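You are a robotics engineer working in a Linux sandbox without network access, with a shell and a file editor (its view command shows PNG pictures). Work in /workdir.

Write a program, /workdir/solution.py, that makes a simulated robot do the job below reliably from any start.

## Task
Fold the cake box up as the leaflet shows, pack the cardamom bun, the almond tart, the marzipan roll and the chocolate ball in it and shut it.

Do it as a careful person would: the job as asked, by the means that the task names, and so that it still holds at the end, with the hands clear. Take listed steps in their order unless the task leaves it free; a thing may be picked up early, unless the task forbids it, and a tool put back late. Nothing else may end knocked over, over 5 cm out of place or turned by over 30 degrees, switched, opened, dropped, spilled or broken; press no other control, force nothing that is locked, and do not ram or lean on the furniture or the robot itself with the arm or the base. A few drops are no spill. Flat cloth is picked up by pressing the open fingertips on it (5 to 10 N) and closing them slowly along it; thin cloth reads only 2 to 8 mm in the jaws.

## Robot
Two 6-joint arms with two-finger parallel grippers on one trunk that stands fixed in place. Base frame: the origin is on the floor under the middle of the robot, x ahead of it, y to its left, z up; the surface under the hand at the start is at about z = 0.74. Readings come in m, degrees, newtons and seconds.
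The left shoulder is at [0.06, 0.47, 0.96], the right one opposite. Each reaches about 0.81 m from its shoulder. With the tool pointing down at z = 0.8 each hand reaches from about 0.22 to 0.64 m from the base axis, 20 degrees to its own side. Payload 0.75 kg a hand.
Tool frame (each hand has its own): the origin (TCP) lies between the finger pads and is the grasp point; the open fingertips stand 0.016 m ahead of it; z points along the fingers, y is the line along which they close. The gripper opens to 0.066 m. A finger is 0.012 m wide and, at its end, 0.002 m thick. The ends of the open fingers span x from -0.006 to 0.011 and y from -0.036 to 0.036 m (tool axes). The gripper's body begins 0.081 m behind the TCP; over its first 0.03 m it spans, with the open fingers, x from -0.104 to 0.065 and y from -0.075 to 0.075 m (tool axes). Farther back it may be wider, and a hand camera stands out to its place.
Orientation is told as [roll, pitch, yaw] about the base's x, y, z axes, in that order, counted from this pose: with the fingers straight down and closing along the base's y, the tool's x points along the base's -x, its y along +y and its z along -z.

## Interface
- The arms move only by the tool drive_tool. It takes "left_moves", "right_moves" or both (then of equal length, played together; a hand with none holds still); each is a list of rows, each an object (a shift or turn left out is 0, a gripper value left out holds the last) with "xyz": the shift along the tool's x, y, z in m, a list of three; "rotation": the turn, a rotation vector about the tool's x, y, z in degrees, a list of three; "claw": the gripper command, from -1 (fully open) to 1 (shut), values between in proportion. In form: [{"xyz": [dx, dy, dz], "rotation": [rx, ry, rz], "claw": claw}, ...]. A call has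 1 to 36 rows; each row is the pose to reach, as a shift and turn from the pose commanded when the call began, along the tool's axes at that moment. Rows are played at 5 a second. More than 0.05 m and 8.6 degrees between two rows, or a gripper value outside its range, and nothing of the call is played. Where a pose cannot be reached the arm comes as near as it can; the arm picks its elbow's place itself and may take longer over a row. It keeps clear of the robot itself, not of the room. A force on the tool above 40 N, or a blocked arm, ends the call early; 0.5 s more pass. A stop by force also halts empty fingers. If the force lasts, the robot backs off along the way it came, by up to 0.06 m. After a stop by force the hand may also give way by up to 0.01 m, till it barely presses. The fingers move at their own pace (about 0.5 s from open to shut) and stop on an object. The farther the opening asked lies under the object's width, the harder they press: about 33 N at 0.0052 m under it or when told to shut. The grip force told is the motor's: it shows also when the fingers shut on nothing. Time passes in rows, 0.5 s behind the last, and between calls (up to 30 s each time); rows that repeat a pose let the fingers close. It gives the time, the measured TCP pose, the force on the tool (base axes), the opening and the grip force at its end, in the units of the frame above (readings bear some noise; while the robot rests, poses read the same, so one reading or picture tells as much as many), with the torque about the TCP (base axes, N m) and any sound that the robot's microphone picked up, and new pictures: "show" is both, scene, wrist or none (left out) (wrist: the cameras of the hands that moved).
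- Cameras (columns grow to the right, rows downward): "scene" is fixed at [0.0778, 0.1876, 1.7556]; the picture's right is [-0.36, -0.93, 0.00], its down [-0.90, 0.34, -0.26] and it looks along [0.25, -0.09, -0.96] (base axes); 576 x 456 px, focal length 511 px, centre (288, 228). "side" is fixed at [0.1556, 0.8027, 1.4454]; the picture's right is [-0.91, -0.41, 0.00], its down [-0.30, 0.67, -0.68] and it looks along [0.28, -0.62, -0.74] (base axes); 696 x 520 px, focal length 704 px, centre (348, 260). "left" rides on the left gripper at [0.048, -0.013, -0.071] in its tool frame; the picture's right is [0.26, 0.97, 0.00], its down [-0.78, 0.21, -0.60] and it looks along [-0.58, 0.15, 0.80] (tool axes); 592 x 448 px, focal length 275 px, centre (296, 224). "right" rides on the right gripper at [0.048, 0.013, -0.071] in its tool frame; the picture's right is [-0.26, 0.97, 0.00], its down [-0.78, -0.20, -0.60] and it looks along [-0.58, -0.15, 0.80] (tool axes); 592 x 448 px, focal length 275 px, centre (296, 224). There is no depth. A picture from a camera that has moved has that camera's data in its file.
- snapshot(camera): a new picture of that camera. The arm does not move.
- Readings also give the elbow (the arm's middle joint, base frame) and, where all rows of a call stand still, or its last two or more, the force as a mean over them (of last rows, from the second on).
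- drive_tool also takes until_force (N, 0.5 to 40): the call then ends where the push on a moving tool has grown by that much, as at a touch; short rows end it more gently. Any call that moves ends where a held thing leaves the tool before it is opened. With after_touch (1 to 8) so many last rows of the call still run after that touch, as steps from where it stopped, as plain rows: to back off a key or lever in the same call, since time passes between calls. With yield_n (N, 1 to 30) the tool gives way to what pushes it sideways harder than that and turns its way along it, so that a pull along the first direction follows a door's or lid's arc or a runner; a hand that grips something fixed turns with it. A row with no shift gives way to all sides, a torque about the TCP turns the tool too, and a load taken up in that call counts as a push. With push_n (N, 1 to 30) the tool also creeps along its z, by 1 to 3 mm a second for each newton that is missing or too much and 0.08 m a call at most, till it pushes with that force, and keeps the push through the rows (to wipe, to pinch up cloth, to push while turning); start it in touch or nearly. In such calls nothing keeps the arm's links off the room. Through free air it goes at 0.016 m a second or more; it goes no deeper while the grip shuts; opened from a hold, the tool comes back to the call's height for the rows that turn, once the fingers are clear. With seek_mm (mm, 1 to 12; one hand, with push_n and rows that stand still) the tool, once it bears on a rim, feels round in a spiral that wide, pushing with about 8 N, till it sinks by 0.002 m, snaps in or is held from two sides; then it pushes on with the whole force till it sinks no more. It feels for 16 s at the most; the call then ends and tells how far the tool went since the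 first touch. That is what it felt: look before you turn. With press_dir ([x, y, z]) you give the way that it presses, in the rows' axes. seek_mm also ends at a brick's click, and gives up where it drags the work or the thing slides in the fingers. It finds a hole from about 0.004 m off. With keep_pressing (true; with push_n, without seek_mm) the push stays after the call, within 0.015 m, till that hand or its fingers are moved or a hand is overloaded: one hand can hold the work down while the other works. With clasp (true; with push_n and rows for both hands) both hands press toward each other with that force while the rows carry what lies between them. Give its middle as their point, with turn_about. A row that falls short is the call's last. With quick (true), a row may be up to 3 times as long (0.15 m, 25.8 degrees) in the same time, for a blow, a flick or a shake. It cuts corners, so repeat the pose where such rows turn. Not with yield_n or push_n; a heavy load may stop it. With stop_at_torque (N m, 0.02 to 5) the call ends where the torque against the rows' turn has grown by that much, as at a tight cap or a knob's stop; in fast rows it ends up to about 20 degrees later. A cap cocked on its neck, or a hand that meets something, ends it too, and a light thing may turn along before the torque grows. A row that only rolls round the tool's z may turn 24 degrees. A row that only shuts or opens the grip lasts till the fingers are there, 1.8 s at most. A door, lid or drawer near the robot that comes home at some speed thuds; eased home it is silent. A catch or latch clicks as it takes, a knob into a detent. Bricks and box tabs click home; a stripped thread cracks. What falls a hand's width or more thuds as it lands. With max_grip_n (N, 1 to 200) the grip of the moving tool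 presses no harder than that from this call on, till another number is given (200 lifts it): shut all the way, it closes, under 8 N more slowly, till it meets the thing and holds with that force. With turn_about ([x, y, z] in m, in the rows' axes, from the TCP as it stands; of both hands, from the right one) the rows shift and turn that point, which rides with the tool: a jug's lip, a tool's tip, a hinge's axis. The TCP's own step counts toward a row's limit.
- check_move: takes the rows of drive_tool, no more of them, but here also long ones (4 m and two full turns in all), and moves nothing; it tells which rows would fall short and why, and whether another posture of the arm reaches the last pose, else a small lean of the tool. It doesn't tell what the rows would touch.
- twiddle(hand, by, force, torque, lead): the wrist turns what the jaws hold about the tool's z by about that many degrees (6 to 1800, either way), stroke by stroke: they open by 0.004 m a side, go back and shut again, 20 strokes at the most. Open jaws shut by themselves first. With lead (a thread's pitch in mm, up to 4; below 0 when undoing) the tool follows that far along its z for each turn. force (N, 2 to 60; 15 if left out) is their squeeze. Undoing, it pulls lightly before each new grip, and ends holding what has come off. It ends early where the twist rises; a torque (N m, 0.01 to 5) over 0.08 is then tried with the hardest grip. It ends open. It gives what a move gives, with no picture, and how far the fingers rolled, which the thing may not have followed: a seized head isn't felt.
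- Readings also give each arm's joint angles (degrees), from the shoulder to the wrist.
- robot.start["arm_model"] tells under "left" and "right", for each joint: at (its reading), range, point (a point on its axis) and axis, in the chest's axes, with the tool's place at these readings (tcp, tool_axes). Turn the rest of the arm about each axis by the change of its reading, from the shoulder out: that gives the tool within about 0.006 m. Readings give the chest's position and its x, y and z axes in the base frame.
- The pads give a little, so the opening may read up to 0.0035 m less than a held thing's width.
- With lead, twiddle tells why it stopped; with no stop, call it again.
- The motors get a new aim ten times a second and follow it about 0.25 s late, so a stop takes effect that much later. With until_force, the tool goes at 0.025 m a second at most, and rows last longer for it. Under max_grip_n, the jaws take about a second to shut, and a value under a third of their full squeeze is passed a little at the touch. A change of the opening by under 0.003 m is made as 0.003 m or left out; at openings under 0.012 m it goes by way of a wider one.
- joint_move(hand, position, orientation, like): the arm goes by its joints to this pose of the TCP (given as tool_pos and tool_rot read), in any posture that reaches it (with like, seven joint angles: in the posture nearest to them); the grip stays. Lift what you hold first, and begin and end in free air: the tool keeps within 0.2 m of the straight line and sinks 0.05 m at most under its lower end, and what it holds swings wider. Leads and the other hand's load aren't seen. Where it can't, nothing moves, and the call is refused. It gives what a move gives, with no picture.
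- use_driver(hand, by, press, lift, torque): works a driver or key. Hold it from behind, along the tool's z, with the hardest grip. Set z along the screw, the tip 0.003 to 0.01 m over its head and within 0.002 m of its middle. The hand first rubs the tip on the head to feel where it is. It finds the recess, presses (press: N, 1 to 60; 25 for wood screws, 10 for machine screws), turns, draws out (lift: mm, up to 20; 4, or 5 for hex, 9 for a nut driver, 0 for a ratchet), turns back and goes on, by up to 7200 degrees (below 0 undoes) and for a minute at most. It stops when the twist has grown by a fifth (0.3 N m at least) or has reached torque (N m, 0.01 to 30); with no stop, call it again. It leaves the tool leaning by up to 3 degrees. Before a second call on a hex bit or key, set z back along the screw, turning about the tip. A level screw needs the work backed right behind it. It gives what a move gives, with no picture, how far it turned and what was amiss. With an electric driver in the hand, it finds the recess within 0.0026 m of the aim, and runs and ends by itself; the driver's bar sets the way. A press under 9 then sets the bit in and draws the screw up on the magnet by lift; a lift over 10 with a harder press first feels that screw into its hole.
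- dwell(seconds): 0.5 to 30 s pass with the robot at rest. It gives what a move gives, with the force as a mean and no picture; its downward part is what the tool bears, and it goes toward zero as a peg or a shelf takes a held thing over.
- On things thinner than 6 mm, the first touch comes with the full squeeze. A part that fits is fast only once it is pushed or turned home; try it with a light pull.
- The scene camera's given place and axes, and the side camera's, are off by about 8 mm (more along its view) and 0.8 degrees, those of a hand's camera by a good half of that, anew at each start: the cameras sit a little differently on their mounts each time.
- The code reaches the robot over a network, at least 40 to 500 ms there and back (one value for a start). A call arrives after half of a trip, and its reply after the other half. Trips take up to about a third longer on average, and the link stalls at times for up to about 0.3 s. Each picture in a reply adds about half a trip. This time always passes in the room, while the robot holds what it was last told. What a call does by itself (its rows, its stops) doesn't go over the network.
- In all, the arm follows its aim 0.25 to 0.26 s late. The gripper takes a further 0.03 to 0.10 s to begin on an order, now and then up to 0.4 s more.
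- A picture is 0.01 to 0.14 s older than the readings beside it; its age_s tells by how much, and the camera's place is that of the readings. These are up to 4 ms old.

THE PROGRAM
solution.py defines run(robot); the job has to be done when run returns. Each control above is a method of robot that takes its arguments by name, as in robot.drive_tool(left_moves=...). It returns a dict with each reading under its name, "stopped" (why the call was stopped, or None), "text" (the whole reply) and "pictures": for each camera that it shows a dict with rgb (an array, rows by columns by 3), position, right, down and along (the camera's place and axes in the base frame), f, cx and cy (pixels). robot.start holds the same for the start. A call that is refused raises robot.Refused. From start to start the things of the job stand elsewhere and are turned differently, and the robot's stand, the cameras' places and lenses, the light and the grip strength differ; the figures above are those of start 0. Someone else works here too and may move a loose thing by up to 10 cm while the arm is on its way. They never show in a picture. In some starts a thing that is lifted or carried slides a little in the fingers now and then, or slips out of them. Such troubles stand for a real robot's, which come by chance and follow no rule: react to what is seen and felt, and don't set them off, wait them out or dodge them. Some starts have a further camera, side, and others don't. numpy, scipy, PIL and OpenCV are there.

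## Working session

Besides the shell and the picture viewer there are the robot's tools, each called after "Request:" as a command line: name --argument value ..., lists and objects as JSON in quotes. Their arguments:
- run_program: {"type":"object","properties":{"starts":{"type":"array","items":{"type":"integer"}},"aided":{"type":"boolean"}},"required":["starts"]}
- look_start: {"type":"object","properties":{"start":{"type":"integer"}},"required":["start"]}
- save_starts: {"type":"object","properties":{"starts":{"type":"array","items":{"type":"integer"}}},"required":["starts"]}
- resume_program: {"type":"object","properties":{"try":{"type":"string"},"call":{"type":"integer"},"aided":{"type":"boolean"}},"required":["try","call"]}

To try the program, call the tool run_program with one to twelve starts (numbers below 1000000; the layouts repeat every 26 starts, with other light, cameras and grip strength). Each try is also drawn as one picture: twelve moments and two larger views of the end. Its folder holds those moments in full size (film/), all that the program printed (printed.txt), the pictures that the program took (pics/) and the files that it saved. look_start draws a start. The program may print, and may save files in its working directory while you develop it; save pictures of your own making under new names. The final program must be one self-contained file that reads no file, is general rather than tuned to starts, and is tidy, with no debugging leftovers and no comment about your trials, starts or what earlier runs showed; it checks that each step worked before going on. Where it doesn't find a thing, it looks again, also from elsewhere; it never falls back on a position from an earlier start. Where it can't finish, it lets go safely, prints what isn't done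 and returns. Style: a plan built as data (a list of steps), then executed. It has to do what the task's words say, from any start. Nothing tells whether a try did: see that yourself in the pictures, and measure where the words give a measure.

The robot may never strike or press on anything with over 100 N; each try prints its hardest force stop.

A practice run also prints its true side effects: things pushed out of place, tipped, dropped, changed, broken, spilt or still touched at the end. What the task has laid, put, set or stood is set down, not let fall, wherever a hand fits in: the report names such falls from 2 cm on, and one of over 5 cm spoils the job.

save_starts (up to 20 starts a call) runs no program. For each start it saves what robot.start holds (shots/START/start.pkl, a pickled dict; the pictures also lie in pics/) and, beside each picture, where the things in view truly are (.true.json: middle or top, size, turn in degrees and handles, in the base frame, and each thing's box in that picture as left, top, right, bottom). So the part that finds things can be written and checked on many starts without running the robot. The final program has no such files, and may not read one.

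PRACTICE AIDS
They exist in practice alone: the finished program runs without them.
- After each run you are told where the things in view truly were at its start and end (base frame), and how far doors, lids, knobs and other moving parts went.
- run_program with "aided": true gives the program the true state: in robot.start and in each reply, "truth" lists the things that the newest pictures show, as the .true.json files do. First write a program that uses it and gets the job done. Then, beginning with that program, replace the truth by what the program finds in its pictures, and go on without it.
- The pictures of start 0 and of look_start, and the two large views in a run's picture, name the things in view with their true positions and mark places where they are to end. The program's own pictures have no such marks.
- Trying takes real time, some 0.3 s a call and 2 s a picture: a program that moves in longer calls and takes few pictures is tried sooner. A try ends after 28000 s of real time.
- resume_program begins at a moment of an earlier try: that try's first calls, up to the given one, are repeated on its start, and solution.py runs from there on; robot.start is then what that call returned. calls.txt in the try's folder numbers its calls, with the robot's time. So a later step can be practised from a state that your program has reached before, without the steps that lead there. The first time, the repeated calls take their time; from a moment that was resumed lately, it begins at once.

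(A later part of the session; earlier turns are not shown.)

```bash
cd /workdir && cat fin/a_geom.py fin/b_box.py
```

```text
"""Fold the cake box as the leaflet shows, pack the four cakes in it and shut it.

The job is the list PLAN at the end of this file. Every step acts, looks at the result with the
cameras and tries again if it fell short. World places are in metres; places on the box are in
millimetres in its own frame (origin in the middle of its floor, x to its right side, y to its
lid, z up). Angles are in degrees, except those of the arms' joints.
"""
import copy
import re
from collections import namedtuple
from contextlib import suppress
from functools import partial
from itertools import product

import cv2
import numpy as np
from scipy.optimize import least_squares
from scipy.spatial.transform import Rotation

TABLE = 0.74
UP = np.array([0.0, 0.0, 1.0])
DOWNWARD = np.diag([-1.0, 1.0, -1.0])


class Failed(Exception):
    """A step cannot be finished."""


class Moved(Failed):
    """The box is not where it was last seen."""


class Unreachable(Failed):
    """A pose is out of the arm's reach; nothing of that move was played."""


# ---------------------------------------------------------------------------------- geometry

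def unit(v):
    v = np.asarray(v, float)
    return v / (np.linalg.norm(v, axis=-1, keepdims=True) + 1e-12)


def polar(angle):
    return np.array([np.cos(np.radians(angle)), np.sin(np.radians(angle))])


def cos(angle):
    return np.cos(np.radians(angle))


def sin(angle):
    return np.sin(np.radians(angle))


def heading(v):
    return np.degrees(np.arctan2(v[1], v[0]))


def ramp(start, end, steps):
    return np.linspace(start, end, steps + 1)[1:]


def turn(vector):
    """The matrix of a rotation vector."""
    return cv2.Rodrigues(np.radians(np.array(vector, float)))[0]


def turn_of(matrix):
    """The rotation vector of a matrix."""
    return Rotation.from_matrix(matrix).as_rotvec(degrees=True)


def about(axis, radians):
    i, j = (axis + 1) % 3, (axis + 2) % 3
    matrix = np.eye(3)
    matrix[i, i] = matrix[j, j] = np.cos(radians)
    matrix[j, i] = np.sin(radians)
    matrix[i, j] = -matrix[j, i]
    return matrix


def leaning(toward, angle, spin):
    """Tool axes: the fingers lean by angle toward one heading and close along the heading spin."""
    return turn([angle * sin(toward), -angle * cos(toward), 0]) @ turn([0, 0, spin - 90]) @ DOWNWARD


# -------------------------------------------------------------------------------- kinematics

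SHOULDER = {'left': np.array([0.06, 0.47, 0.96]), 'right': np.array([0.06, -0.47, 0.96])}
JOINT_SIGN = {'left': np.array([-1, 1, 1, -1, 1, -1]), 'right': np.ones(6)}
UPPER_ARM = np.array([0.05955, 0.0, 0.3])
FOREARM, HAND = 0.3, 0.1998
FLANGE = np.array([[0.0, 0, 1], [0, 1, 0], [-1, 0, 0]])
JOINT_LOW = np.radians([-175, -104, 2, -175, -105, -175])
JOINT_HIGH = np.radians([175, 70, 178, 175, 126, 175])
DEAD_BAND = np.radians([0.17, 1.1, 0.45, 0.25, 0.4, 0.3])
STIFFNESS = np.array([43, 215, 215, 10.4, 37, 10.4])
TIP = np.array([0.0032, 0.0, 0.016])
JAWS = 66


def links(q):
    """Axes of the waist, forearm, wrist and hand, and the elbow and wrist from the shoulder."""
    waist = about(2, q[0])
    forearm = waist @ about(1, q[1] + q[2] - np.pi / 2)
    wrist = forearm @ about(0, q[3])
    elbow = waist @ about(1, q[1]) @ UPPER_ARM
    return waist, forearm, wrist, wrist @ about(1, q[4]), elbow, elbow + FOREARM * forearm[:, 0]


def forward(hand, q):
    *_, last, _, wrist_at = links(q)
    axes = last @ about(0, q[5]) @ FLANGE
    return SHOULDER[hand] + wrist_at + HAND * axes[:, 2], axes


def jacobian(q):
    waist, forearm, wrist, last, elbow_at, wrist_at = links(q)
    axes = np.array([UP, waist[:, 1], waist[:, 1], forearm[:, 0], wrist[:, 1], last[:, 0]])
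    points = np.array([np.zeros(3), np.zeros(3), elbow_at, wrist_at, wrist_at, wrist_at])
    return np.vstack([np.cross(axes, wrist_at + HAND * last[:, 0] - points).T, axes.T])


def inverse(hand, place, axes, near):
    """The joint angles nearest to near that put the TCP there, or None."""
    wrist = place - HAND * axes[:, 2] - SHOULDER[hand]
    span, upper = np.linalg.norm(wrist), np.linalg.norm(UPPER_ARM)
    if span > upper + FOREARM - 1e-4:
        return None
    crank = np.arctan2(UPPER_ARM[0], UPPER_ARM[2])
    q1 = np.arctan2(wrist[1], wrist[0])
    q2 = (np.arctan2(np.hypot(*wrist[:2]), wrist[2]) - crank
          - np.arccos((upper ** 2 + span ** 2 - FOREARM ** 2) / (2 * upper * span)))
    q3 = np.pi + crank - np.arccos((upper ** 2 + FOREARM ** 2 - span ** 2) / (2 * upper * FOREARM))
    m = (about(2, q1) @ about(1, q2 + q3 - np.pi / 2)).T @ axes @ FLANGE.T
    both = [np.array([q1, q2, q3, np.arctan2(s * m[1, 0], -s * m[2, 0]),
                      s * np.arccos(np.clip(m[0, 0], -1, 1)), np.arctan2(s * m[0, 1], s * m[0, 2])])
            for s in (1, -1)]
    return min(both, key=lambda q: np.abs(q - near)[3:] @ [1, 9, 1])


def joint_errors(calibration, q):
    """True minus read joint angles: fixed offsets, and sag under the arm's own weight."""
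    waist, forearm, wrist, last, elbow_at, wrist_at = links(q)
    hand = 0.096 * last[:, 0]
    lower = hand + 0.96 * (wrist_at - elbow_at) + 0.135 * forearm[:, 0]
    loads = ((lower + 2.24 * elbow_at, waist[:, 1]), (lower, waist[:, 1]),
             (hand, forearm[:, 0]), (hand, wrist[:, 1]))
    weight = [9.81 * (moment[0] * axis[1] - moment[1] * axis[0]) for moment, axis in loads]
    return calibration[6:12] + calibration[12:18] * np.array([0, *weight, 0])


# ---------------------------------------------------------------------------------- pictures

def white_balance(rgb):
    """Gains that take out a camera's colour cast, from a picture that shows much of the wooden table."""
    colours = cv2.GaussianBlur(rgb.astype('f4'), (0, 0), 1.5).reshape(-1, 3)
    colours = colours[(colours[:, 0] > 90) & (colours[:, 0] < 245)]
    if len(colours) < 5000:
        return np.ones(3, 'f4')
    tints = colours / colours[:, :1]
    wood = tints[tints[:, 2] < 1.15 * np.percentile(tints[:, 2], 10)]
    return np.float32(np.clip([1, 0.785, 0.54] / np.median(wood, 0), 0.75, 1.25))


class Picture:
    """A picture with its camera's pose, and the maps that the fits read."""

    def __init__(self, camera, data, gains, q=None):
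        self.camera, self.q, self.rgb = camera, q, data['rgb']
        self.focal, self.centre = data['f'], np.array([data['cx'], data['cy']]) - 0.5
        self.place = np.array(data['position'], float)
        self.axes = unit([data['right'], data['down'], data['along']]).T
        self.image = image = cv2.GaussianBlur(self.rgb * gains, (0, 0), 0.7)
        bright, blueness = image.max(2), (image[..., 2] + 2) / (image[..., 0] + 2)
        dark = (bright < 0.36 * np.percentile(bright, 97)) & (blueness > 0.68) | (bright < 40)
        square = np.ones((7, 7), 'u1')
        self.robot = cv2.dilate(cv2.morphologyEx(dark.astype('u1'), cv2.MORPH_OPEN, square), square) > 0
        self.wood = (blueness < 0.65) & ~self.robot
        self.tones = np.dstack([np.maximum(image[..., 2] - 0.35 * image[..., 0], 0), blueness])
        self.tones[self.robot] = np.nan

    def project(self, points, place=None, axes=None):
        """Pixels of world points; those behind the camera fall far outside."""
        seen = (points - (self.place if place is None else place)) @ (self.axes if axes is None else axes)
        depth = seen[..., 2:]
        return np.where(depth > 0.02, self.centre + self.focal * seen[..., :2] / np.maximum(depth, 0.02), -999.0)

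    def shows(self, pixels):
        return ((pixels > 3) & (pixels < np.array(self.rgb.shape[1::-1]) - 4)).all(-1)

    def top_view(self, image, grid, height=TABLE):
        """An image of this picture laid out on a level grid of world points."""
        return sample(image, self.project(np.dstack([grid, np.full(grid.shape[:2], height)])))


def sample(image, pixels):
    """The image at a table of pixels, NaN outside it."""
    image, pixels = np.asarray(image, 'f4'), pixels.astype('f4')
    if not pixels.size:
        return np.zeros(pixels.shape[:2] + image.shape[2:], 'f4')
    return np.concatenate([cv2.remap(image, pixels[i:i + 30000], None, cv2.INTER_LINEAR, borderValue=(np.nan,) * 4)
                           for i in range(0, len(pixels), 30000)])


def across(image, pixels, normals, steps):
    return sample(image, pixels[:, None] + normals[:, None] * steps[:, None])


def card_ends(tones, gap):
    """From 0 to 1, how plainly card gives way to wood or to a cut edge along these profiles."""
    inside, outside = tones[:, :-gap], tones[:, gap:]
    darker = (inside[..., 0] - outside[..., 0]) / (inside[..., 0] + 15) / 0.45
    browner = (inside[..., 1] - outside[..., 1]) / 0.2
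    return (0.45 * np.clip(darker, 0, 1) + 0.55 * np.clip(browner, 0, 1)) * (inside[..., 1] > 0.6)


def votes(picture, pixels, normals, offsets, slack, due):
    """Support for outline points moved along their normals by each row of offsets (pixels)."""
    reach = int(min(np.abs(offsets).max(initial=0), 70) + slack) + 1
    ends = card_ends(across(picture.tones, pixels, normals, np.arange(-reach - 2.0, reach + 3)), 4)
    if not ends.size:
        return np.zeros(offsets.shape, 'f4')
    wide = cv2.dilate(np.nan_to_num(ends), np.ones((1, 2 * int(slack) + 1), 'u1'))
    ends = np.where(np.isnan(ends), 0, cv2.blur(wide, (2 * int(slack / 2 + 0.5) + 1, 1)) - 0.25 * due[:, None])
    columns = np.clip(offsets + (reach + 0.5), 0, 2 * reach).astype('i4')
    return ends.astype('f4').ravel()[columns + np.arange(len(ends), dtype='i4') * ends.shape[1]]


def peak_middles(slopes, peaks, steps):
    """The middle of the given peak in each row of slopes, in the measure of steps."""
    near = np.clip(peaks[:, None] + np.arange(-3, 4), 0, len(steps) - 1)
    weights = np.maximum(np.take_along_axis(slopes, near, 1), 0) ** 2
    return (weights * steps[near]).sum(1) / (weights.sum(1) + 1e-9)


def find_edges(picture, pixels, normals, reach):
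    """The nearest edge of card along each normal, whether there is one, and whether the view is clear."""
    steps = np.arange(-reach - 2, reach + 2.01, 0.5)
    tones = across(picture.tones, pixels, normals, steps)
    ends = card_ends(tones, 8)
    slope = np.nan_to_num(tones[:, 3:-5, 0] - tones[:, 5:-3, 0])
    steps, rows = steps[4:-4], np.arange(len(pixels))
    best = (np.nan_to_num(ends) * np.maximum(slope, 0) * np.exp(-0.5 * (steps / reach) ** 2)).argmax(1)
    found = pixels + normals * peak_middles(slope, best, steps)[:, None]
    return found, ends[rows, best] > 0.25, ~np.isnan(ends).any(1)


def shifted(place, axes, change, pivot):
    """A camera's pose after a small shift (m) and turn (rad) about a pivot; takes many at once."""
    turns = Rotation.from_rotvec(change[..., 3:]).as_matrix()
    return pivot + turns @ (place - pivot) + change[..., :3], turns @ axes


# ----------------------------------------------------------------------------- the box's model

Panel = namedtuple('Panel', 'name parent pivot axis outline')


def box_panels():
    """The blank's panels; each hangs on its parent by a crease, and its outline runs anticlockwise."""
    def whole(half):
        return half + [(-x, y) for x, y in half[::-1]]

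    ear = [(94.9, 73.3), (143, 73.3), (143, 113.2), (132.9, 133.5), (94.9, 133.5)]
    wing = [(86.3, 136), (96.3, 138), (105, 143.5), (114, 153), (122, 165), (132.4, 185.5), (132.4, 249.1),
            (88, 266.6), (86.3, 266.6)]
    panels = [
        Panel('floor', None, (0, 0), (0, 0), whole([(91.4, -76.5), (91.4, 76.6)])),
        Panel('front wall', 'floor', (0, -76.5), (-1, 0), whole([(93.3, -129.7), (93.3, -82), (91.8, -76.5)])),
        Panel('wall top', 'front wall', (0, -129.7), (-1, 0), whole([(89, -136.4), (89.2, -129.7)])),
        Panel('inner wall', 'wall top', (0, -136.4), (-1, 0),
              whole([(32.5, -188), (35, -191), (67.3, -191), (69.8, -188), (86.2, -188), (89, -136.4)])),
        Panel('back wall', 'floor', (0, 76.6), (1, 0), whole([(91.8, 76.6), (91.8, 130)])),
        Panel('lid', 'back wall', (0, 130), (1, 0), whole([(86.3, 130), (86.3, 273)])),
        Panel('flap', 'lid', (0, 273), (1, 0), whole([(82.5, 273), (70.8, 318.3)]))]
    for side, sx in (('right', 1), ('left', -1)):
        def mirrored(outline, sy=1):
            return [(sx * x, sy * y) for x, y in outline][::sx * sy]
        panels += [
            Panel(side + ' side', 'floor', (sx * 91.4, 0), (0, -sx),
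                  mirrored([(91.4, -73.3), (144.9, -73.3), (144.9, 73.3), (91.4, 73.3)])),
            Panel(side + ' front ear', side + ' side', (0, -73.3), (-1, 0), mirrored(ear, -1)),
            Panel(side + ' back ear', side + ' side', (0, 73.3), (1, 0), mirrored(ear)),
            Panel(side + ' wing', 'lid', (sx * 86.3, 0), (0, -sx), mirrored(wing))]
    return panels


PANELS = box_panels()
INDEX = {panel.name: i for i, panel in enumerate(PANELS)}
BOUNDS = np.array([[np.min(p.outline, 0), np.max(p.outline, 0)] for p in PANELS]) / 1000
MIDDLE, HALF_THICK = 0.0014, 0.0012

# A state of the box is x, y (mm), yaw and these angles. The inner wall's is shared by the two
# creases beside the wall top.
CREASES = [panel.name for panel in PANELS if panel.name not in ('floor', 'wall top')]
SLOT = {name: 3 + i for i, name in enumerate(CREASES)}
CHAINS = [CREASES[:2], CREASES[2:4], *([name] for name in CREASES[4:])]


def outline_points(spacing=7):
    """Points on both faces along all edges: panel, place, tangent, face, the panel across a crease or -1."""
    loops = [(i, panel.outline) for i, panel in enumerate(PANELS)]
    loops += [(0, [(x, -72.3), (x, -68), (x + 36.5, -68), (x + 36.5, -72.3)]) for x in (32.3, -68.8)]
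    found = []
    for i, loop in loops:
        creases = [(INDEX[p.parent] if j == i else j, p) for j, p in enumerate(PANELS)
                   if p.parent and i in (j, INDEX[p.parent])]
        for a, b in zip(np.array(loop, float), np.roll(loop, -1, 0)):
            length, tangent = np.linalg.norm(b - a), unit(b - a)
            other = next((j for j, p in creases
                          if all(abs((end - p.pivot) @ p.axis[::-1]) < 0.1 for end in (a, b))), -1)
            count = int(length / spacing + 0.3)
            for k in range(count):
                place = (a + tangent * (1.5 + (length - 3) * (k + 0.5) / count)) / 1000
                for face in (-1, 1) if other < 0 else (-1,):
                    found.append((i, [*place, MIDDLE + face * HALF_THICK], [*tangent, 0], face, other))
    return [np.array(column) for column in zip(*found)]


EDGE_PANEL, EDGE_PLACE, EDGE_TANGENT, EDGE_FACE, EDGE_ACROSS = outline_points()


def edges_on(names):
    """Which outline points lie on these panels or on any that hang on them."""
    found = set(names) | ({'wall top'} if 'inner wall' in names else set())
    for panel in PANELS:
        if panel.parent in found:
            found.add(panel.name)
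    return np.isin(EDGE_PANEL, [INDEX[name] for name in found])


def panel_poses(states):
    """Axes and origins of all panels, for a stack of states."""
    axes = np.empty((len(states), len(PANELS), 3, 3))
    origins = np.empty((len(states), len(PANELS), 3))
    axes[:, 0] = Rotation.from_rotvec(states[:, 2:3] * UP, degrees=True).as_matrix()
    origins[:, 0, :2], origins[:, 0, 2] = states[:, :2] / 1000, TABLE
    for i, panel in enumerate(PANELS[1:], 1):
        shared = panel.name in ('wall top', 'inner wall')
        angles = states[:, SLOT['inner wall']] / 2 if shared else states[:, SLOT[panel.name]]
        fold = Rotation.from_rotvec(angles[:, None] * [*panel.axis, 0], degrees=True).as_matrix()
        pivot, parent = np.array([*np.divide(panel.pivot, 1000), MIDDLE]), INDEX[panel.parent]
        axes[:, i] = axes[:, parent] @ fold
        origins[:, i] = origins[:, parent] + np.einsum('kij,kj->ki', axes[:, parent], pivot - fold @ pivot)
    return axes, origins


def panel_corners(state):
    axes, origins = panel_poses(state[None])
    return [origins[0, i] + np.divide(panel.outline, 1000) @ axes[0, i, :, :2].T for i, panel in enumerate(PANELS)]


def edge_places(poses, which=slice(None)):
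    axes, origins = (part[:, EDGE_PANEL[which]] for part in poses)
    return origins + np.einsum('knij,nj->kni', axes, EDGE_PLACE[which])


def edge_pixels(picture, places, tangents, place=None, axes=None):
    """Pixels of outline points, and their normals pointing off the card."""
    pixels = picture.project(places, place, axes)
    along = unit(picture.project(places + 0.001 * tangents, place, axes) - pixels)
    return pixels, np.stack([-along[..., 1], along[..., 0]], -1)


Outline = namedtuple('Outline', 'row point places tangents due')


def outline_in(picture, states, which=None):
    """The outline points that the picture would show, for each row of states.

    Those on a face turned to the camera are due to show as an edge; the far border of a cut edge
    shows only against more card.
    """
    which = np.arange(len(EDGE_PANEL)) if which is None else np.flatnonzero(which)
    axes, origins = poses = panel_poses(states)
    eye = np.einsum('kpji,kpj->kpi', axes, picture.place - origins) - MIDDLE * UP
    panel, other, face = EDGE_PANEL[which], EDGE_ACROSS[which], EDGE_FACE[which]
    facing = eye[:, panel, 2] * face > 0
    cut_shows = ((eye[:, panel] - EDGE_PLACE[which]) * np.cross(EDGE_TANGENT[which], UP)).sum(-1) > 0
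    places = edge_places(poses, which)
    row, column = np.nonzero(np.where(other < 0, facing | cut_shows, facing & (eye[:, other, 2] > 0))
                             & picture.shows(picture.project(places)))
    places, clear = places[row, column], np.ones(len(row), bool)
    for i, (low, high) in enumerate(BOUNDS):
        local = np.einsum('ni,nij->nj', places - origins[row, i], axes[row, i]) - MIDDLE * UP
        share = local[:, 2] / (local[:, 2] - eye[row, i, 2] + 1e-12)
        cross = (local + share[:, None] * (eye[row, i] - local))[:, :2]
        clear &= ~((share > 0) & (share < 1) & ((cross > low) & (cross < high)).all(1) & (panel[column] != i))
    row, column, point = row[clear], column[clear], which[column[clear]]
    tangents = np.einsum('nij,nj->ni', axes[row, panel[column]], EDGE_TANGENT[point]) * face[column, None]
    return Outline(row, point, places[clear], tangents, facing[row, column] & (other[column] < 0))


# --------------------------------------------------------------------------- fitting the box

def search(pictures, state, ranges, shift=0, spin=0, ignore=()):
    """The best state on a grid: angles of some creases within ranges, and shifts and turns of the box."""
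    coarse = max(2.5, shift / 5)
    steps = [np.arange(-round(span / step), round(span / step) + 1) * step
             for span, step in ((shift, coarse), (shift, coarse), (spin, coarse / 2))]
    changes = np.stack(np.meshgrid(*steps), -1).reshape(-1, 3).astype('f4')
    step = {'back wall': 1.5, 'lid': 1.5, 'front wall': 2.0}
    grid = np.meshgrid(*[np.arange(low, high + 0.1, max(step.get(name, 3), (high - low) / 45))
                         for name, (low, high) in ranges.items()])
    states = np.tile(state, (grid[0].size if ranges else 1, 1))
    for name, angles in zip(ranges, grid):
        states[:, SLOT[name]] = angles.ravel()
    moving, known = edges_on(ranges), ~edges_on(ignore)
    seen = outline_in(pictures[0], state[None]).places
    if not len(seen):
        return state
    pivot = np.average(seen, 0, np.linalg.norm(seen - pictures[0].place, axis=1) ** -3)
    score = (-0.02 * np.abs(states - state).sum(1)
             - 2 * ((changes / [shift + 1, shift + 1, spin + 1]) ** 2).sum(1)[:, None])
    for picture in pictures:
        for rows, which in ((states, moving & known), (state[None], ~moving & known)):
            o = outline_in(picture, rows, which)
            pixels, normals = edge_pixels(picture, o.places, o.tangents)
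            nudges = ([0.001, 0, 0], [0, 0.001, 0], np.cross(UP, o.places - pivot) * np.pi / 180)
            slopes = np.array([((picture.project(o.places + d) - pixels) * normals).sum(1) for d in nudges], 'f4')
            slack = 0.0006 * coarse * picture.focal / np.linalg.norm(pivot - picture.place)
            support = np.pad(votes(picture, pixels, normals, changes @ slopes, slack, o.due), ((0, 0), (1, 0)))
            by_row = np.diff(support.cumsum(1)[:, np.searchsorted(o.row, np.arange(len(rows) + 1))])
            score += by_row * (0.5 if picture.q is None else 1)
    change, row = np.unravel_index(score.argmax(), score.shape)
    best, (dx, dy, dyaw) = states[row], changes[change]
    best[:2] = (pivot * 1000 + turn([0, 0, dyaw]) @ ([*best[:2], 0] - pivot * 1000))[:2] + [dx, dy]
    best[2] += dyaw
    return best


Fit = namedtuple('Fit', 'state doubt match edges')


def refine(pictures, state, spread):
    """Least squares on the edges. The first picture sets the frame; the others may sit a little off."""
    prior, count = state.copy(), len(state)
    slack = [np.repeat([0.0004, 0.002] if i == 0 else [0.0012, 0.003], 3) for i in range(len(pictures))]
    scale = np.concatenate([spread, *slack])
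    x = np.zeros(len(scale))
    for reach in (5, 4, 3, 2, 2):
        normal, gradient = np.eye(len(x)), x.copy()
        state = prior + (x * scale)[:count]
        poses = panel_poses(state + np.vstack([np.zeros(count), np.eye(count) * 0.01]))
        expected, matched = [], []
        for i, picture in enumerate(pictures):
            own = slice(count + 6 * i, count + 6 * i + 6)
            changes = (x * scale)[own] + np.vstack([np.zeros(6), np.eye(6) * 1e-5])
            pivot = picture.place if picture.q is not None else np.array([*prior[:2] / 1000, TABLE])
            eyes, axes = shifted(picture.place, picture.axes, changes, pivot)
            o = outline_in(picture, state[None])
            places = edge_places(poses, o.point)
            pixels, normals = edge_pixels(picture, o.places, o.tangents, eyes[0], axes[0])
            found, ok, clear = find_edges(picture, pixels, normals, reach if picture.q is not None else 2)
            slopes = np.zeros((len(x), len(pixels)))
            slopes[:count] = ((picture.project(places[1:], eyes[0], axes[0]) - pixels) * normals).sum(-1) / 0.01
            slopes[own] = ((picture.project(o.places, eyes[1:, None], axes[1:]) - pixels) * normals).sum(-1) / 1e-5
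            slopes *= scale[:, None]
            error = ((pixels - found) * normals).sum(1)
            weight = ok * clear * np.where(o.due, 1, 0.3) / (1 + (error / (0.35 * reach)) ** 2)
            normal += (slopes * weight) @ slopes.T
            gradient += slopes @ (weight * error)
            expected.append(np.sum(o.due & clear))
            matched.append(o.point[o.due & clear & ok & (np.abs(error) < 1.5)])
        x -= np.linalg.solve(normal, gradient)
    doubt = (np.sqrt(np.diag(np.linalg.inv(normal))) * scale)[:count]
    edges = np.bincount(EDGE_PANEL[np.concatenate(matched)], minlength=len(PANELS))
    return Fit(prior + (x * scale)[:count], doubt, len(matched[0]) / max(expected[0], 25), edges)


def fit_box(pictures, state, free=(), shift=10, spin=5):
    """Fit the box to pictures. free: groups of creases that may have moved, each as {name: range}."""
    before, names = state, [name for group in free for name in group]
    if free and len(free[0]) == 1:
        state = search(pictures, state, free[0], shift, spin, [name for name in names if name not in free[0]])
    else:
        state = search(pictures, state, {}, shift, spin, names)
    for group in free:
        state = search(pictures, state, group)
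    spread = np.r_[4, 4, 2, np.where(np.abs(state[3:]) > 2, 1.0, 0.15)]
    spread[[SLOT[name] for name in names]] = 6
    fit = refine(pictures, state, spread)
    unseen = (spread > 5) & (fit.doubt > 3.5)
    fit.state[unseen] = before[unseen]
    return fit


def bare_share(picture, state):
    """How much of the place where the box should be shows the table instead."""
    mask = np.zeros(picture.wood.shape, 'u1')
    for corners in panel_corners(state):
        cv2.fillPoly(mask, [np.round(picture.project(corners)).astype('i4')], 1)
    mask = cv2.erode(mask, np.ones((5, 5), 'u1')) > 0
    return picture.wood[mask].sum() / max(1, (~picture.robot)[mask].sum())


def locate_camera(picture, state, pivot, spread):
    """The pose from which a picture shows the flat blank, weights for errors in it, and the share of edges found."""
    spread, random = np.repeat(spread, 3), np.random.default_rng(0)
    start, change = (picture.place, picture.axes), np.zeros(6)
    picture = copy.copy(picture)
    for width, slack in ((1, 5), (0.5, 4), (0.25, 2.5), (0.1, 1.5), (0, 4), (0, 3), (0, 2)):
        eyes, axes = shifted(*start, change + np.vstack([np.zeros(6), np.diag(spread) / 100]), pivot)
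        picture.place, picture.axes = eyes[0], axes[0]
        o = outline_in(picture, state[None], EDGE_FACE > 0)
        pixels, normals = edge_pixels(picture, o.places, o.tangents)
        slopes = ((picture.project(o.places, eyes[1:, None], axes[1:]) - pixels) * normals).sum(-1) * 100
        if width:
            tries = np.vstack([np.zeros(6), random.normal(size=(4000, 6)) * width])
            score = votes(picture, pixels, normals, (tries @ slopes).astype('f4'), slack, o.due).sum(1)
            change += spread * tries[np.argmax(score - ((tries + change / spread) ** 2).sum(1))]
        else:
            found, ok, clear = find_edges(picture, pixels, normals, slack)
            error = ((pixels - found) * normals).sum(1)
            weighed = slopes * ok * clear / (1 + (error / (0.35 * slack)) ** 2)
            change -= spread * np.linalg.solve(np.eye(6) + weighed @ slopes.T, change / spread + weighed @ error)
    doubt = np.linalg.inv(1e-3 * np.eye(6) + 0.3 * weighed @ slopes.T) * np.outer(spread, spread)
    weights = np.linalg.inv(np.linalg.cholesky(doubt + np.diag(np.repeat([0.0005, 0.003], 3) ** 2)))
    match = np.sum(ok & clear & (np.abs(error) < 1.2)) / max(clear.sum(), 40)
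    return *shifted(*start, change, pivot), weights, match
```

```bash
cd /workdir && cat fin/c_arm.py fin/hook.py
```

```text
# ------------------------------------------------------------------------------ moving the arms

# Where the fingertips are to be. place is that of the point lying offset mm along the tool's y
# from the middle between them; claw is the opening to ask for (mm); force is to act on the world.
Aim = namedtuple('Aim', 'place axes claw force offset', defaults=(None, np.zeros(3), 0))
Drive = namedtuple('Drive', 'aim q lag command')


def raised(aim, height):
    return aim._replace(place=aim.place + height * UP, force=np.zeros(3))


def between(start, end, share):
    """A pose on the straight way between two."""
    return (start[0] + (end[0] - start[0]) * share, start[1] @ turn(turn_of(start[1].T @ end[1]) * share))


def steps_between(start, end, shift, swing):
    far, wide = np.linalg.norm(end[0] - start[0]), np.linalg.norm(turn_of(start[1].T @ end[1]))
    return max(1, int(np.ceil(max(far / shift, wide / swing) - 1e-6)))


class Arm:
    """One arm. Its joints are soft and stick, so each command leads the aim by what they will lack."""

    def __init__(self, hand, reply):
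        self.hand, self.calibration, self.sliding, self.q = hand, np.zeros(18), np.zeros(6), None
        self.read(reply)
        self.restart()

    def read(self, reply):
        def reading(name):
            return np.array(reply[f'{self.hand}_{name}'], float)

        rough = np.radians(reading('joint angles')[[0, 1, 3, 4, 5, 6]]) * JOINT_SIGN[self.hand]
        axes = Rotation.from_euler('xyz', reading('tool_rot'), degrees=True).as_matrix() @ DOWNWARD
        q = inverse(self.hand, reading('tool_pos'), axes, rough)
        if q is None or np.abs(q - rough).max() > 0.004:
            q = rough
        if self.q is not None:
            self.sliding = np.clip(self.sliding + (q - self.q) / np.radians(0.12), -1, 1)
        self.q, self.force, self.torque = q, reading('ft_force'), reading('ft_torque')
        self.width, self.squeeze = 1000 * float(reading('width')), float(reading('finger_force'))

    def restart(self):
        """Aim at where the arm is, as the robot itself does after a stop."""
        self.bias = np.zeros(6)
        self.drive = Drive(Aim(*self.tips()), self.q, np.zeros(6), forward(self.hand, self.q))

    def calibrate(self, calibration):
        self.calibration = calibration
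        self.drive = self.drive._replace(aim=Aim(*self.tips(self.drive.q)))

    @property
    def aim(self):
        return self.drive.aim._replace(claw=None)

    def tips(self, q=None):
        """The true place of the middle between the fingertips, and the tool's axes."""
        q = self.q if q is None else q
        place, axes = forward(self.hand, q + joint_errors(self.calibration, q))
        return place + axes @ TIP, axes

    def finger(self, sign):
        place, axes = self.tips()
        return place + axes[:, 1] * sign * self.width / 2000

    def borne(self):
        """The force with which the hand bears down, less the joints' friction."""
        lever = jacobian(self.q)[:3, 1]
        return (lever @ self.force + 2 * self.sliding[1] + 0.9 * self.sliding[2]) / lever[2]

    def joints(self, aim, near=None):
        place = aim.place - aim.axes @ (TIP + [0, aim.offset / 1000, 0])
        q = inverse(self.hand, place, aim.axes, self.drive.q if near is None else near)
        if q is not None:
            q = q - joint_errors(self.calibration, q)
        if q is None or (q < JOINT_LOW).any() or (q > JOINT_HIGH).any():
            raise Unreachable(f'the {self.hand} hand does not reach {np.round(aim.place, 2)}')
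        return q

    def reaches(self, *aims):
        try:
            return all(abs(self.joints(aim)[4]) > 0.2 for aim in aims)
        except Unreachable:
            return False

    def plan(self, aims, speed, swing):
        """One Drive for each row on the way through these aims."""
        drives = [self.drive]
        for aim in aims:
            last = drives[-1].aim
            start = (last.place + last.axes[:, 1] * (aim.offset - last.offset) / 1000, last.axes)
            for share in ramp(0, 1, steps_between(start, aim, speed / 1000, swing)):
                force = last.force + (np.array(aim.force, float) - last.force) * share
                drives.append(self.follow(drives[-1], Aim(*between(start, aim, share), aim.claw, force, aim.offset)))
        return drives[1:]

    def follow(self, last, aim):
        q = self.joints(aim, last.q)
        lag = np.clip(last.lag + 4 * (q - last.q), -DEAD_BAND, DEAD_BAND)
        lever = aim.axes @ (TIP + [0, aim.offset / 1000, 0])
        give = jacobian(q).T @ np.r_[aim.force, np.cross(lever, aim.force)] / STIFFNESS
        loaded = np.array([1, np.clip(1 + aim.force[2] / 28, 0.55, 1), 1, 1, 1, 1])
        command = np.clip(q + lag * loaded - self.bias + give, JOINT_LOW, JOINT_HIGH)
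        return Drive(aim, q, lag, forward(self.hand, command))


class Rig:
    """Both arms and the cameras."""

    def __init__(self, robot):
        self.robot, self.reply, self.clicks, self.scene_pose = robot, robot.start, 0, None
        self.arms = {hand: Arm(hand, robot.start) for hand in SHOULDER}
        self.gains = {camera: white_balance(data['rgb']) for camera, data in robot.start['pictures'].items()}

    def take(self, reply):
        self.reply = reply
        self.clicks += sum(line.count('click') for line in reply['text'].split('\n') if line.startswith('heard'))
        for arm in self.arms.values():
            arm.read(reply)

    def dwell(self, seconds):
        self.take(self.robot.dwell(seconds=seconds))

    def picture(self, camera):
        data = self.robot.snapshot(camera=camera)['pictures'][camera]
        picture = Picture(camera, data, self.gains[camera], self.arms[camera].q if camera in self.arms else None)
        if camera in self.arms:
            picture.place, picture.axes = camera_pose(camera, self.arms[camera].calibration, picture.q)
        elif self.scene_pose:
            picture.place, picture.axes = self.scene_pose
        return picture

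    def move(self, ways, speed=25, swing=5, hold=0, free=False, grip=None):
        """Take hands through lists of aims, at so many mm and degrees a row; False if a force stopped them.

        hold repeats the last row, grip limits the squeeze from now on, and in free air the arms
        learn from where they come to rest.
        """
        plans = {hand: self.arms[hand].plan(aims, speed, swing) for hand, aims in ways.items()}
        count = max(len(plan) for plan in plans.values()) + hold
        rows = [{hand: plan[min(i, len(plan) - 1)] for hand, plan in plans.items()} for i in range(count)]
        before = {hand: self.arms[hand].drive.q for hand in ways}
        for _ in range(count + 3):
            rows = rows[self.play(rows, {} if grip is None else {'max_grip_n': grip}):]
            if 'held' not in (self.reply['stopped'] or 'held'):
                for hand in ways:
                    self.arms[hand].restart()
                return False
            if not rows:
                break
        for hand in ways if free else ():
            arm = self.arms[hand]
            arm.bias += 0.4 * (np.abs(arm.drive.q - before[hand]) > DEAD_BAND) * (arm.q - arm.drive.q)
        return True

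    def play(self, rows, options):
        """Play as many of the rows as fit into one call, and tell how many are done."""
        start = {hand: self.arms[hand].drive.command for hand in rows[0]}
        last, moves, source = start, {f'{hand}_moves': [] for hand in start}, []
        for i, row in enumerate(rows):
            parts = max(steps_between(last[hand], drive.command, 0.049, 8.4) for hand, drive in row.items())
            if i and (len(source) + parts > 36 or any(steps_between(start[hand], drive.command, 9, 150) > 1
                                                      for hand, drive in row.items())):
                break
            for hand, drive in row.items():
                origin, axes = start[hand]
                claw = {} if drive.aim.claw is None else {'claw': float(np.clip(1 - 2 * drive.aim.claw / JAWS, -1, 1))}
                for share in ramp(0, 1, parts):
                    place, turned = between(last[hand], drive.command, share)
                    moves[f'{hand}_moves'].append({'xyz': (axes.T @ (place - origin)).tolist(),
                                                   'rotation': turn_of(axes.T @ turned).tolist(), **claw})
            last, source = {hand: drive.command for hand, drive in row.items()}, source + [i] * parts
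        if 'short' in self.robot.check_move(**moves)['text']:
            raise Unreachable(f'the {" or ".join(start)} hand would fall short')
        self.take(self.robot.drive_tool(**moves, **options))
        stop = re.search(r'row (\d+)', self.reply['stopped'] or '')
        done = source[min(int(stop[1]), len(source)) - 1] if stop else source[-1]
        for hand, drive in rows[done].items():
            arm = self.arms[hand]
            arm.drive = drive._replace(command=forward(hand, arm.q)) if self.reply['stopped'] else drive
        return done if self.reply['stopped'] else done + 1

    def arc(self, hand, start, end):
        """Aims on the way from one aim to another on which the joints turn evenly."""
        arm = self.arms[hand]
        first = arm.joints(start)
        last = arm.joints(end, first)
        count = int(np.abs(last - first).max() / 0.08) + 1
        return [Aim(*arm.tips(first + (last - first) * share), end.claw) for share in ramp(0, 1, count)]


class Bearing:
    """One hand bears on the work with a steady force while it goes through rows; pose makes a row an Aim."""

    def __init__(self, rig, hand, force, pose):
        self.rig, self.arm, self.force, self.pose = rig, rig.arms[hand], force, pose
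        self.asked, self.pull = 0.7 * force, np.zeros(3)

    def aims(self, rows):
        return [self.pose(row)._replace(force=self.pull - self.asked * UP) for row in rows]

    def trim(self, moved, gain=0.45):
        """Ask for more or less force after a move; tells how much was lacking."""
        if not moved:
            self.asked *= 0.75
            return self.force
        lack = min(self.force - self.arm.borne(), 1.5 * (32 - np.linalg.norm(self.arm.force)))
        self.asked = np.clip(self.asked + np.clip(lack * gain, -6, 6), 3, 50)
        return lack

    def go(self, rows, chunk=3, hold=0, gain=0.45, speed=40, grip=None):
        """Play rows a few at a time and trim the force in between."""
        for i in range(0, len(rows), chunk):
            way, last = {self.arm.hand: self.aims(rows[i:i + chunk])}, i + chunk >= len(rows)
            lack = self.trim(self.rig.move(way, speed, 8.01, hold * last, grip=grip), gain)
        return lack

    def build(self, row):
        for gain in (0.9, 0.8, 0.6, 0.5, 0.5):
            if abs(self.go([row], hold=1, gain=gain)) < 3:
                break


# ================================================================ dev hook (logging, checkpoints)
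import pickle, sys, time, traceback, os
RESUME, FIRST, LAST, SETUP, UNTIL = None, None, 99, None, 1e9
LOG = open('log.txt', 'w')
np.set_printoptions(suppress=True, linewidth=250, precision=3)
def log(*a): print(*a, file=LOG, flush=True)
def r0(v): return ' '.join('%.0f' % x for x in np.ravel(v))
def r1(v): return ' '.join('%.1f' % x for x in np.ravel(v))
def tname(n): return 'cake box ' + {'flap': 'lid flap', 'right wing': 'right lid wing', 'left wing': 'left lid wing'}.get(n, n)
def short(n): return ''.join(w[0] for w in n.split())
class Halt(BaseException): pass
class Proxy:
    def __init__(s, robot):
        s.r, s.n, s.start, s.truth, s.fresh, s.t, s.pose, s.step = robot, 0, robot.start, {}, {}, 0, None, 0
        s.note(robot.start)
    def note(s, r):
        s.t = r.get('time_s', s.t)
        if r.get('truth') and r.get('pictures'):
            s.fresh = {t['name']: t for t in r['truth']}; s.truth.update(s.fresh); s.frame()
    def __getattr__(s, name):
        f = getattr(s.r, name)
        def g(**k):
            r = f(**k); s.n += 1; s.note(r)
            if name == 'check_move' and 'short' in r['text']: log('SHORT', r['text'][:300].replace('\n', '|'))
            if name == 'drive_tool':
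                extra = [l for l in r['text'].split('\n') if not l.startswith(('left', 'right', 'time_s', 'chest', 'stops so far', 'stopped in row')) or 'short' in l]
                if extra: log('TEXT', s.n, extra)
                if r['stopped']: log('STOP', s.n, r['stopped'][:70])
            return r
        return g
    def ang(s, n): return s.truth.get('cake box ' + n, {'now': 0})['now']
    def frame(s):
        T = s.fresh; flat = lambda *ns: all(abs(s.ang(n)) < 2.5 for n in ns); A = []; P = []; D = []
        K = {'right side': (91.4, 0, -90), 'left side': (-91.4, 0, 90), 'front wall': (0, -76.5, 180), 'back wall': (0, 76.6, 0)}
        if flat('front wall'): K['wall top'] = (0, -129.7, 180)
        if flat('back wall'): K['lid'] = (0, 130, 0)
        if flat('back wall', 'lid'): K.update({'right lid wing': (86.3, 201.5, -90), 'left lid wing': (-86.3, 201.5, 90), 'lid flap': (0, 273, 0)})
        if 'cake box' in T: A.append(0); P.append(complex(*T['cake box']['centre'][:2])); D.append(np.exp(1j * np.radians(T['cake box']['yaw'])))
        for k, (x, y, a) in K.items():
            t = T.get('cake box ' + k)
            if t: A.append(complex(x, y) / 1000); P.append(complex(*t['pivot'][:2])); D.append(complex(*t['axis'][:2]) * np.exp(-1j * np.radians(a)))
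        if A:
            A = np.array(A); P = np.array(P); r = ((P - P.mean()) * np.conj(A - A.mean())).sum() + np.mean(D) * .015; r /= abs(r); c = P.mean() - r * A.mean()
            s.pose = [1000 * c.real, 1000 * c.imag, np.degrees(np.angle(r))]
    def state(s):
        return np.r_[s.pose, [sum(s.truth.get(tname(k), {'now': 0})['now'] for k in [n] + ['wall top'] * (n == 'inner wall')) for n in CREASES]]
P = None; JOB = None
def callers(n=3):
    f, out = sys._getframe(2), []
    while f and len(out) < n:
        if f.f_code.co_name not in ('move', 'g', 'go', '_move', 'wrapped', '_look', 'carry_out', '_carry_out', '<listcomp>'): out.append(f.f_code.co_name)
        f = f.f_back
    return '<'.join(out)
def report(job, tag):
    est = job.box; T = P.state() if P.pose is not None else est; d = est - T
    ang = ' '.join(f'{short(n)}{T[SLOT[n]]:.0f}' + (f'({d[SLOT[n]]:+.0f})' if abs(d[SLOT[n]]) > 2.5 else '') for n in CREASES if abs(T[SLOT[n]]) > 1.5 or abs(d[SLOT[n]]) > 2.5)
    tilt = P.truth.get('cake box', {}).get('tilt')
    log(tag, P.n, f't{P.t:.0f}', r0(T[:3]), 'd', r1(d[:3]), ang, f'TILT{tilt}' if tilt else '')
def save(job):
    arms = {h: dict(a.__dict__, drive=(tuple(a.drive.aim), *a.drive[1:])) for h, a in job.arms.items()}
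    rest = {k: v for k, v in job.__dict__.items() if k not in ('rig', 'arms', 'room')}
    pickle.dump(dict(arms=arms, job=rest, room=None if job.room is None else np.int8(np.clip(job.room, -100, 100)), n=P.n, truth=P.truth, pose=P.pose, step=P.step,
                     rig=dict(clicks=job.rig.clicks, scene_pose=job.rig.scene_pose, gains=job.rig.gains)), open(f'{P.n}.ck', 'wb'))
def load(job, f):
    d = pickle.load(open(f'/workdir/runs/{f}.ck', 'rb'))
    for h, v in d['arms'].items():
        job.arms[h].__dict__.update(v, drive=Drive(Aim(*v['drive'][0]), *v['drive'][1:]))
    job.__dict__.update(d['job']); job.rig.__dict__.update(d['rig']); job.room = None if d['room'] is None else np.float32(d['room'])
    P.n, P.truth, P.pose, P.step = d['n'], d['truth'], d['pose'], d['step']
_rigmove = Rig.move
def _move(self, ways, *a, **k):
    ok = _rigmove(self, ways, *a, **k)
    for h in ways:
        arm = self.arms[h]; p, R = arm.tips(); aim = arm.drive.aim; B = turn([0, 0, JOB.box[2]]); want = aim.place - aim.axes[:, 1] * aim.offset / 1000
        log(' ', P.n, callers(2), h[0], P.t, '[' + r1(JOB.local(arm.finger(np.sign(aim.offset)))) + '] e', r1(1000 * (p - want) @ B), '/', r1(turn_of(R @ aim.axes.T) @ B),
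            'ff', r0(aim.force @ B), 'F', r0(arm.force @ B), 'b %.0f' % arm.borne(), 'w %.1f %.1f' % (arm.width, arm.squeeze))
    return ok
Rig.move = _move
_fit_box = fit_box
def fit_box(pictures, state, free=(), shift=10, spin=5):
    t = time.process_time(); f = _fit_box(pictures, state, free, shift, spin)
    log('  FIT', P.n, [p.camera[0] for p in pictures], shift, 'match %.2f' % f.match, r1(f.state[:3] - state[:3]), 'cpu %.1f' % (time.process_time() - t)); return f
_joblook, _glance, _find = Job.look, Job.glance, Job.find
def _look(self, *a, **k):
    _joblook(self, *a, **k); report(self, '--- ' + callers(2)); save(self)
    if P.t > UNTIL: raise Halt
Job.look = _look
def wrapped(self, hand): _glance(self, hand); report(self, 'GLANCE ' + hand[0])
Job.glance = wrapped
def wrapped(self): _find(self); report(self, '--- find')
Job.find = wrapped
_fit_arms = fit_arms
def fit_arms(*a):
    out = _fit_arms(*a); log('CAL count', out[2], 'of', len(a[0]), {h: r1(np.degrees(x[6:12])) for h, x in out[0].items()}); return out
_find_cake = find_cake
def find_cake(picture, cake, near, reach):
    s = _find_cake(picture, cake, near, reach); name = next(n for n, c in CAKES.items() if c is cake); t = P.truth.get(name)
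    log('CAKE', P.n, name.split()[1], picture.camera, reach, 'match %.2f' % s.match, r0(1000 * s.place[:2]), s.yaw,
        *(['err', r1(1000 * (s.place[:2] - t['centre'][:2])), t.get('yaw'), 'local', r0(JOB.local(np.array(t['centre']))), 'tilt', t.get('tilt')] if t else [])); return s
_init = Failed.__init__
def wrapped(self, *a):
    _init(self, *a); c = callers(5)
    if not any(x in c for x in ('reaches', 'wrist_turn')): log('--- FAILED', P.n, type(self).__name__, *a, c)
Failed.__init__ = wrapped
_carry = carry_out
def carry_out(job, step):
    P.step = PLAN.index(step); log('=== STEP', P.step, step.what, P.n, f't{P.t:.0f}')
    if P.step > LAST: raise Halt
    out = _carry(job, step); report(job, f'=== end {out}'); P.step += 1; save(job); return out
_run, _jobinit = run, Job.__init__
def wrapped(self, robot):
    global JOB
    _jobinit(self, robot) if not RESUME else _resume(self, robot); JOB = self
    if SETUP: SETUP(self)
def _resume(job, robot):
    robot.start = dict(robot.start, pictures={}); _jobinit(job, robot); load(job, RESUME)
Job.__init__ = wrapped
def run(robot):
    global P, PLAN, carry_out
    P = Proxy(robot); inner = carry_out
    if 'CONFIG' in globals(): globals().update(CONFIG(robot.start['time_s']))
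    def carry_out(job, step):
        first = FIRST if FIRST is not None else START[0] if START else (START.append(P.step) or P.step)
        return None if PLAN.index(step) < first else inner(job, step)
    START = []
    try: _run(P)
    except Halt: log('=== HALT', P.n, P.t)
    except Exception: log('=== CRASH', traceback.format_exc()); print(traceback.format_exc()[-600:])
```

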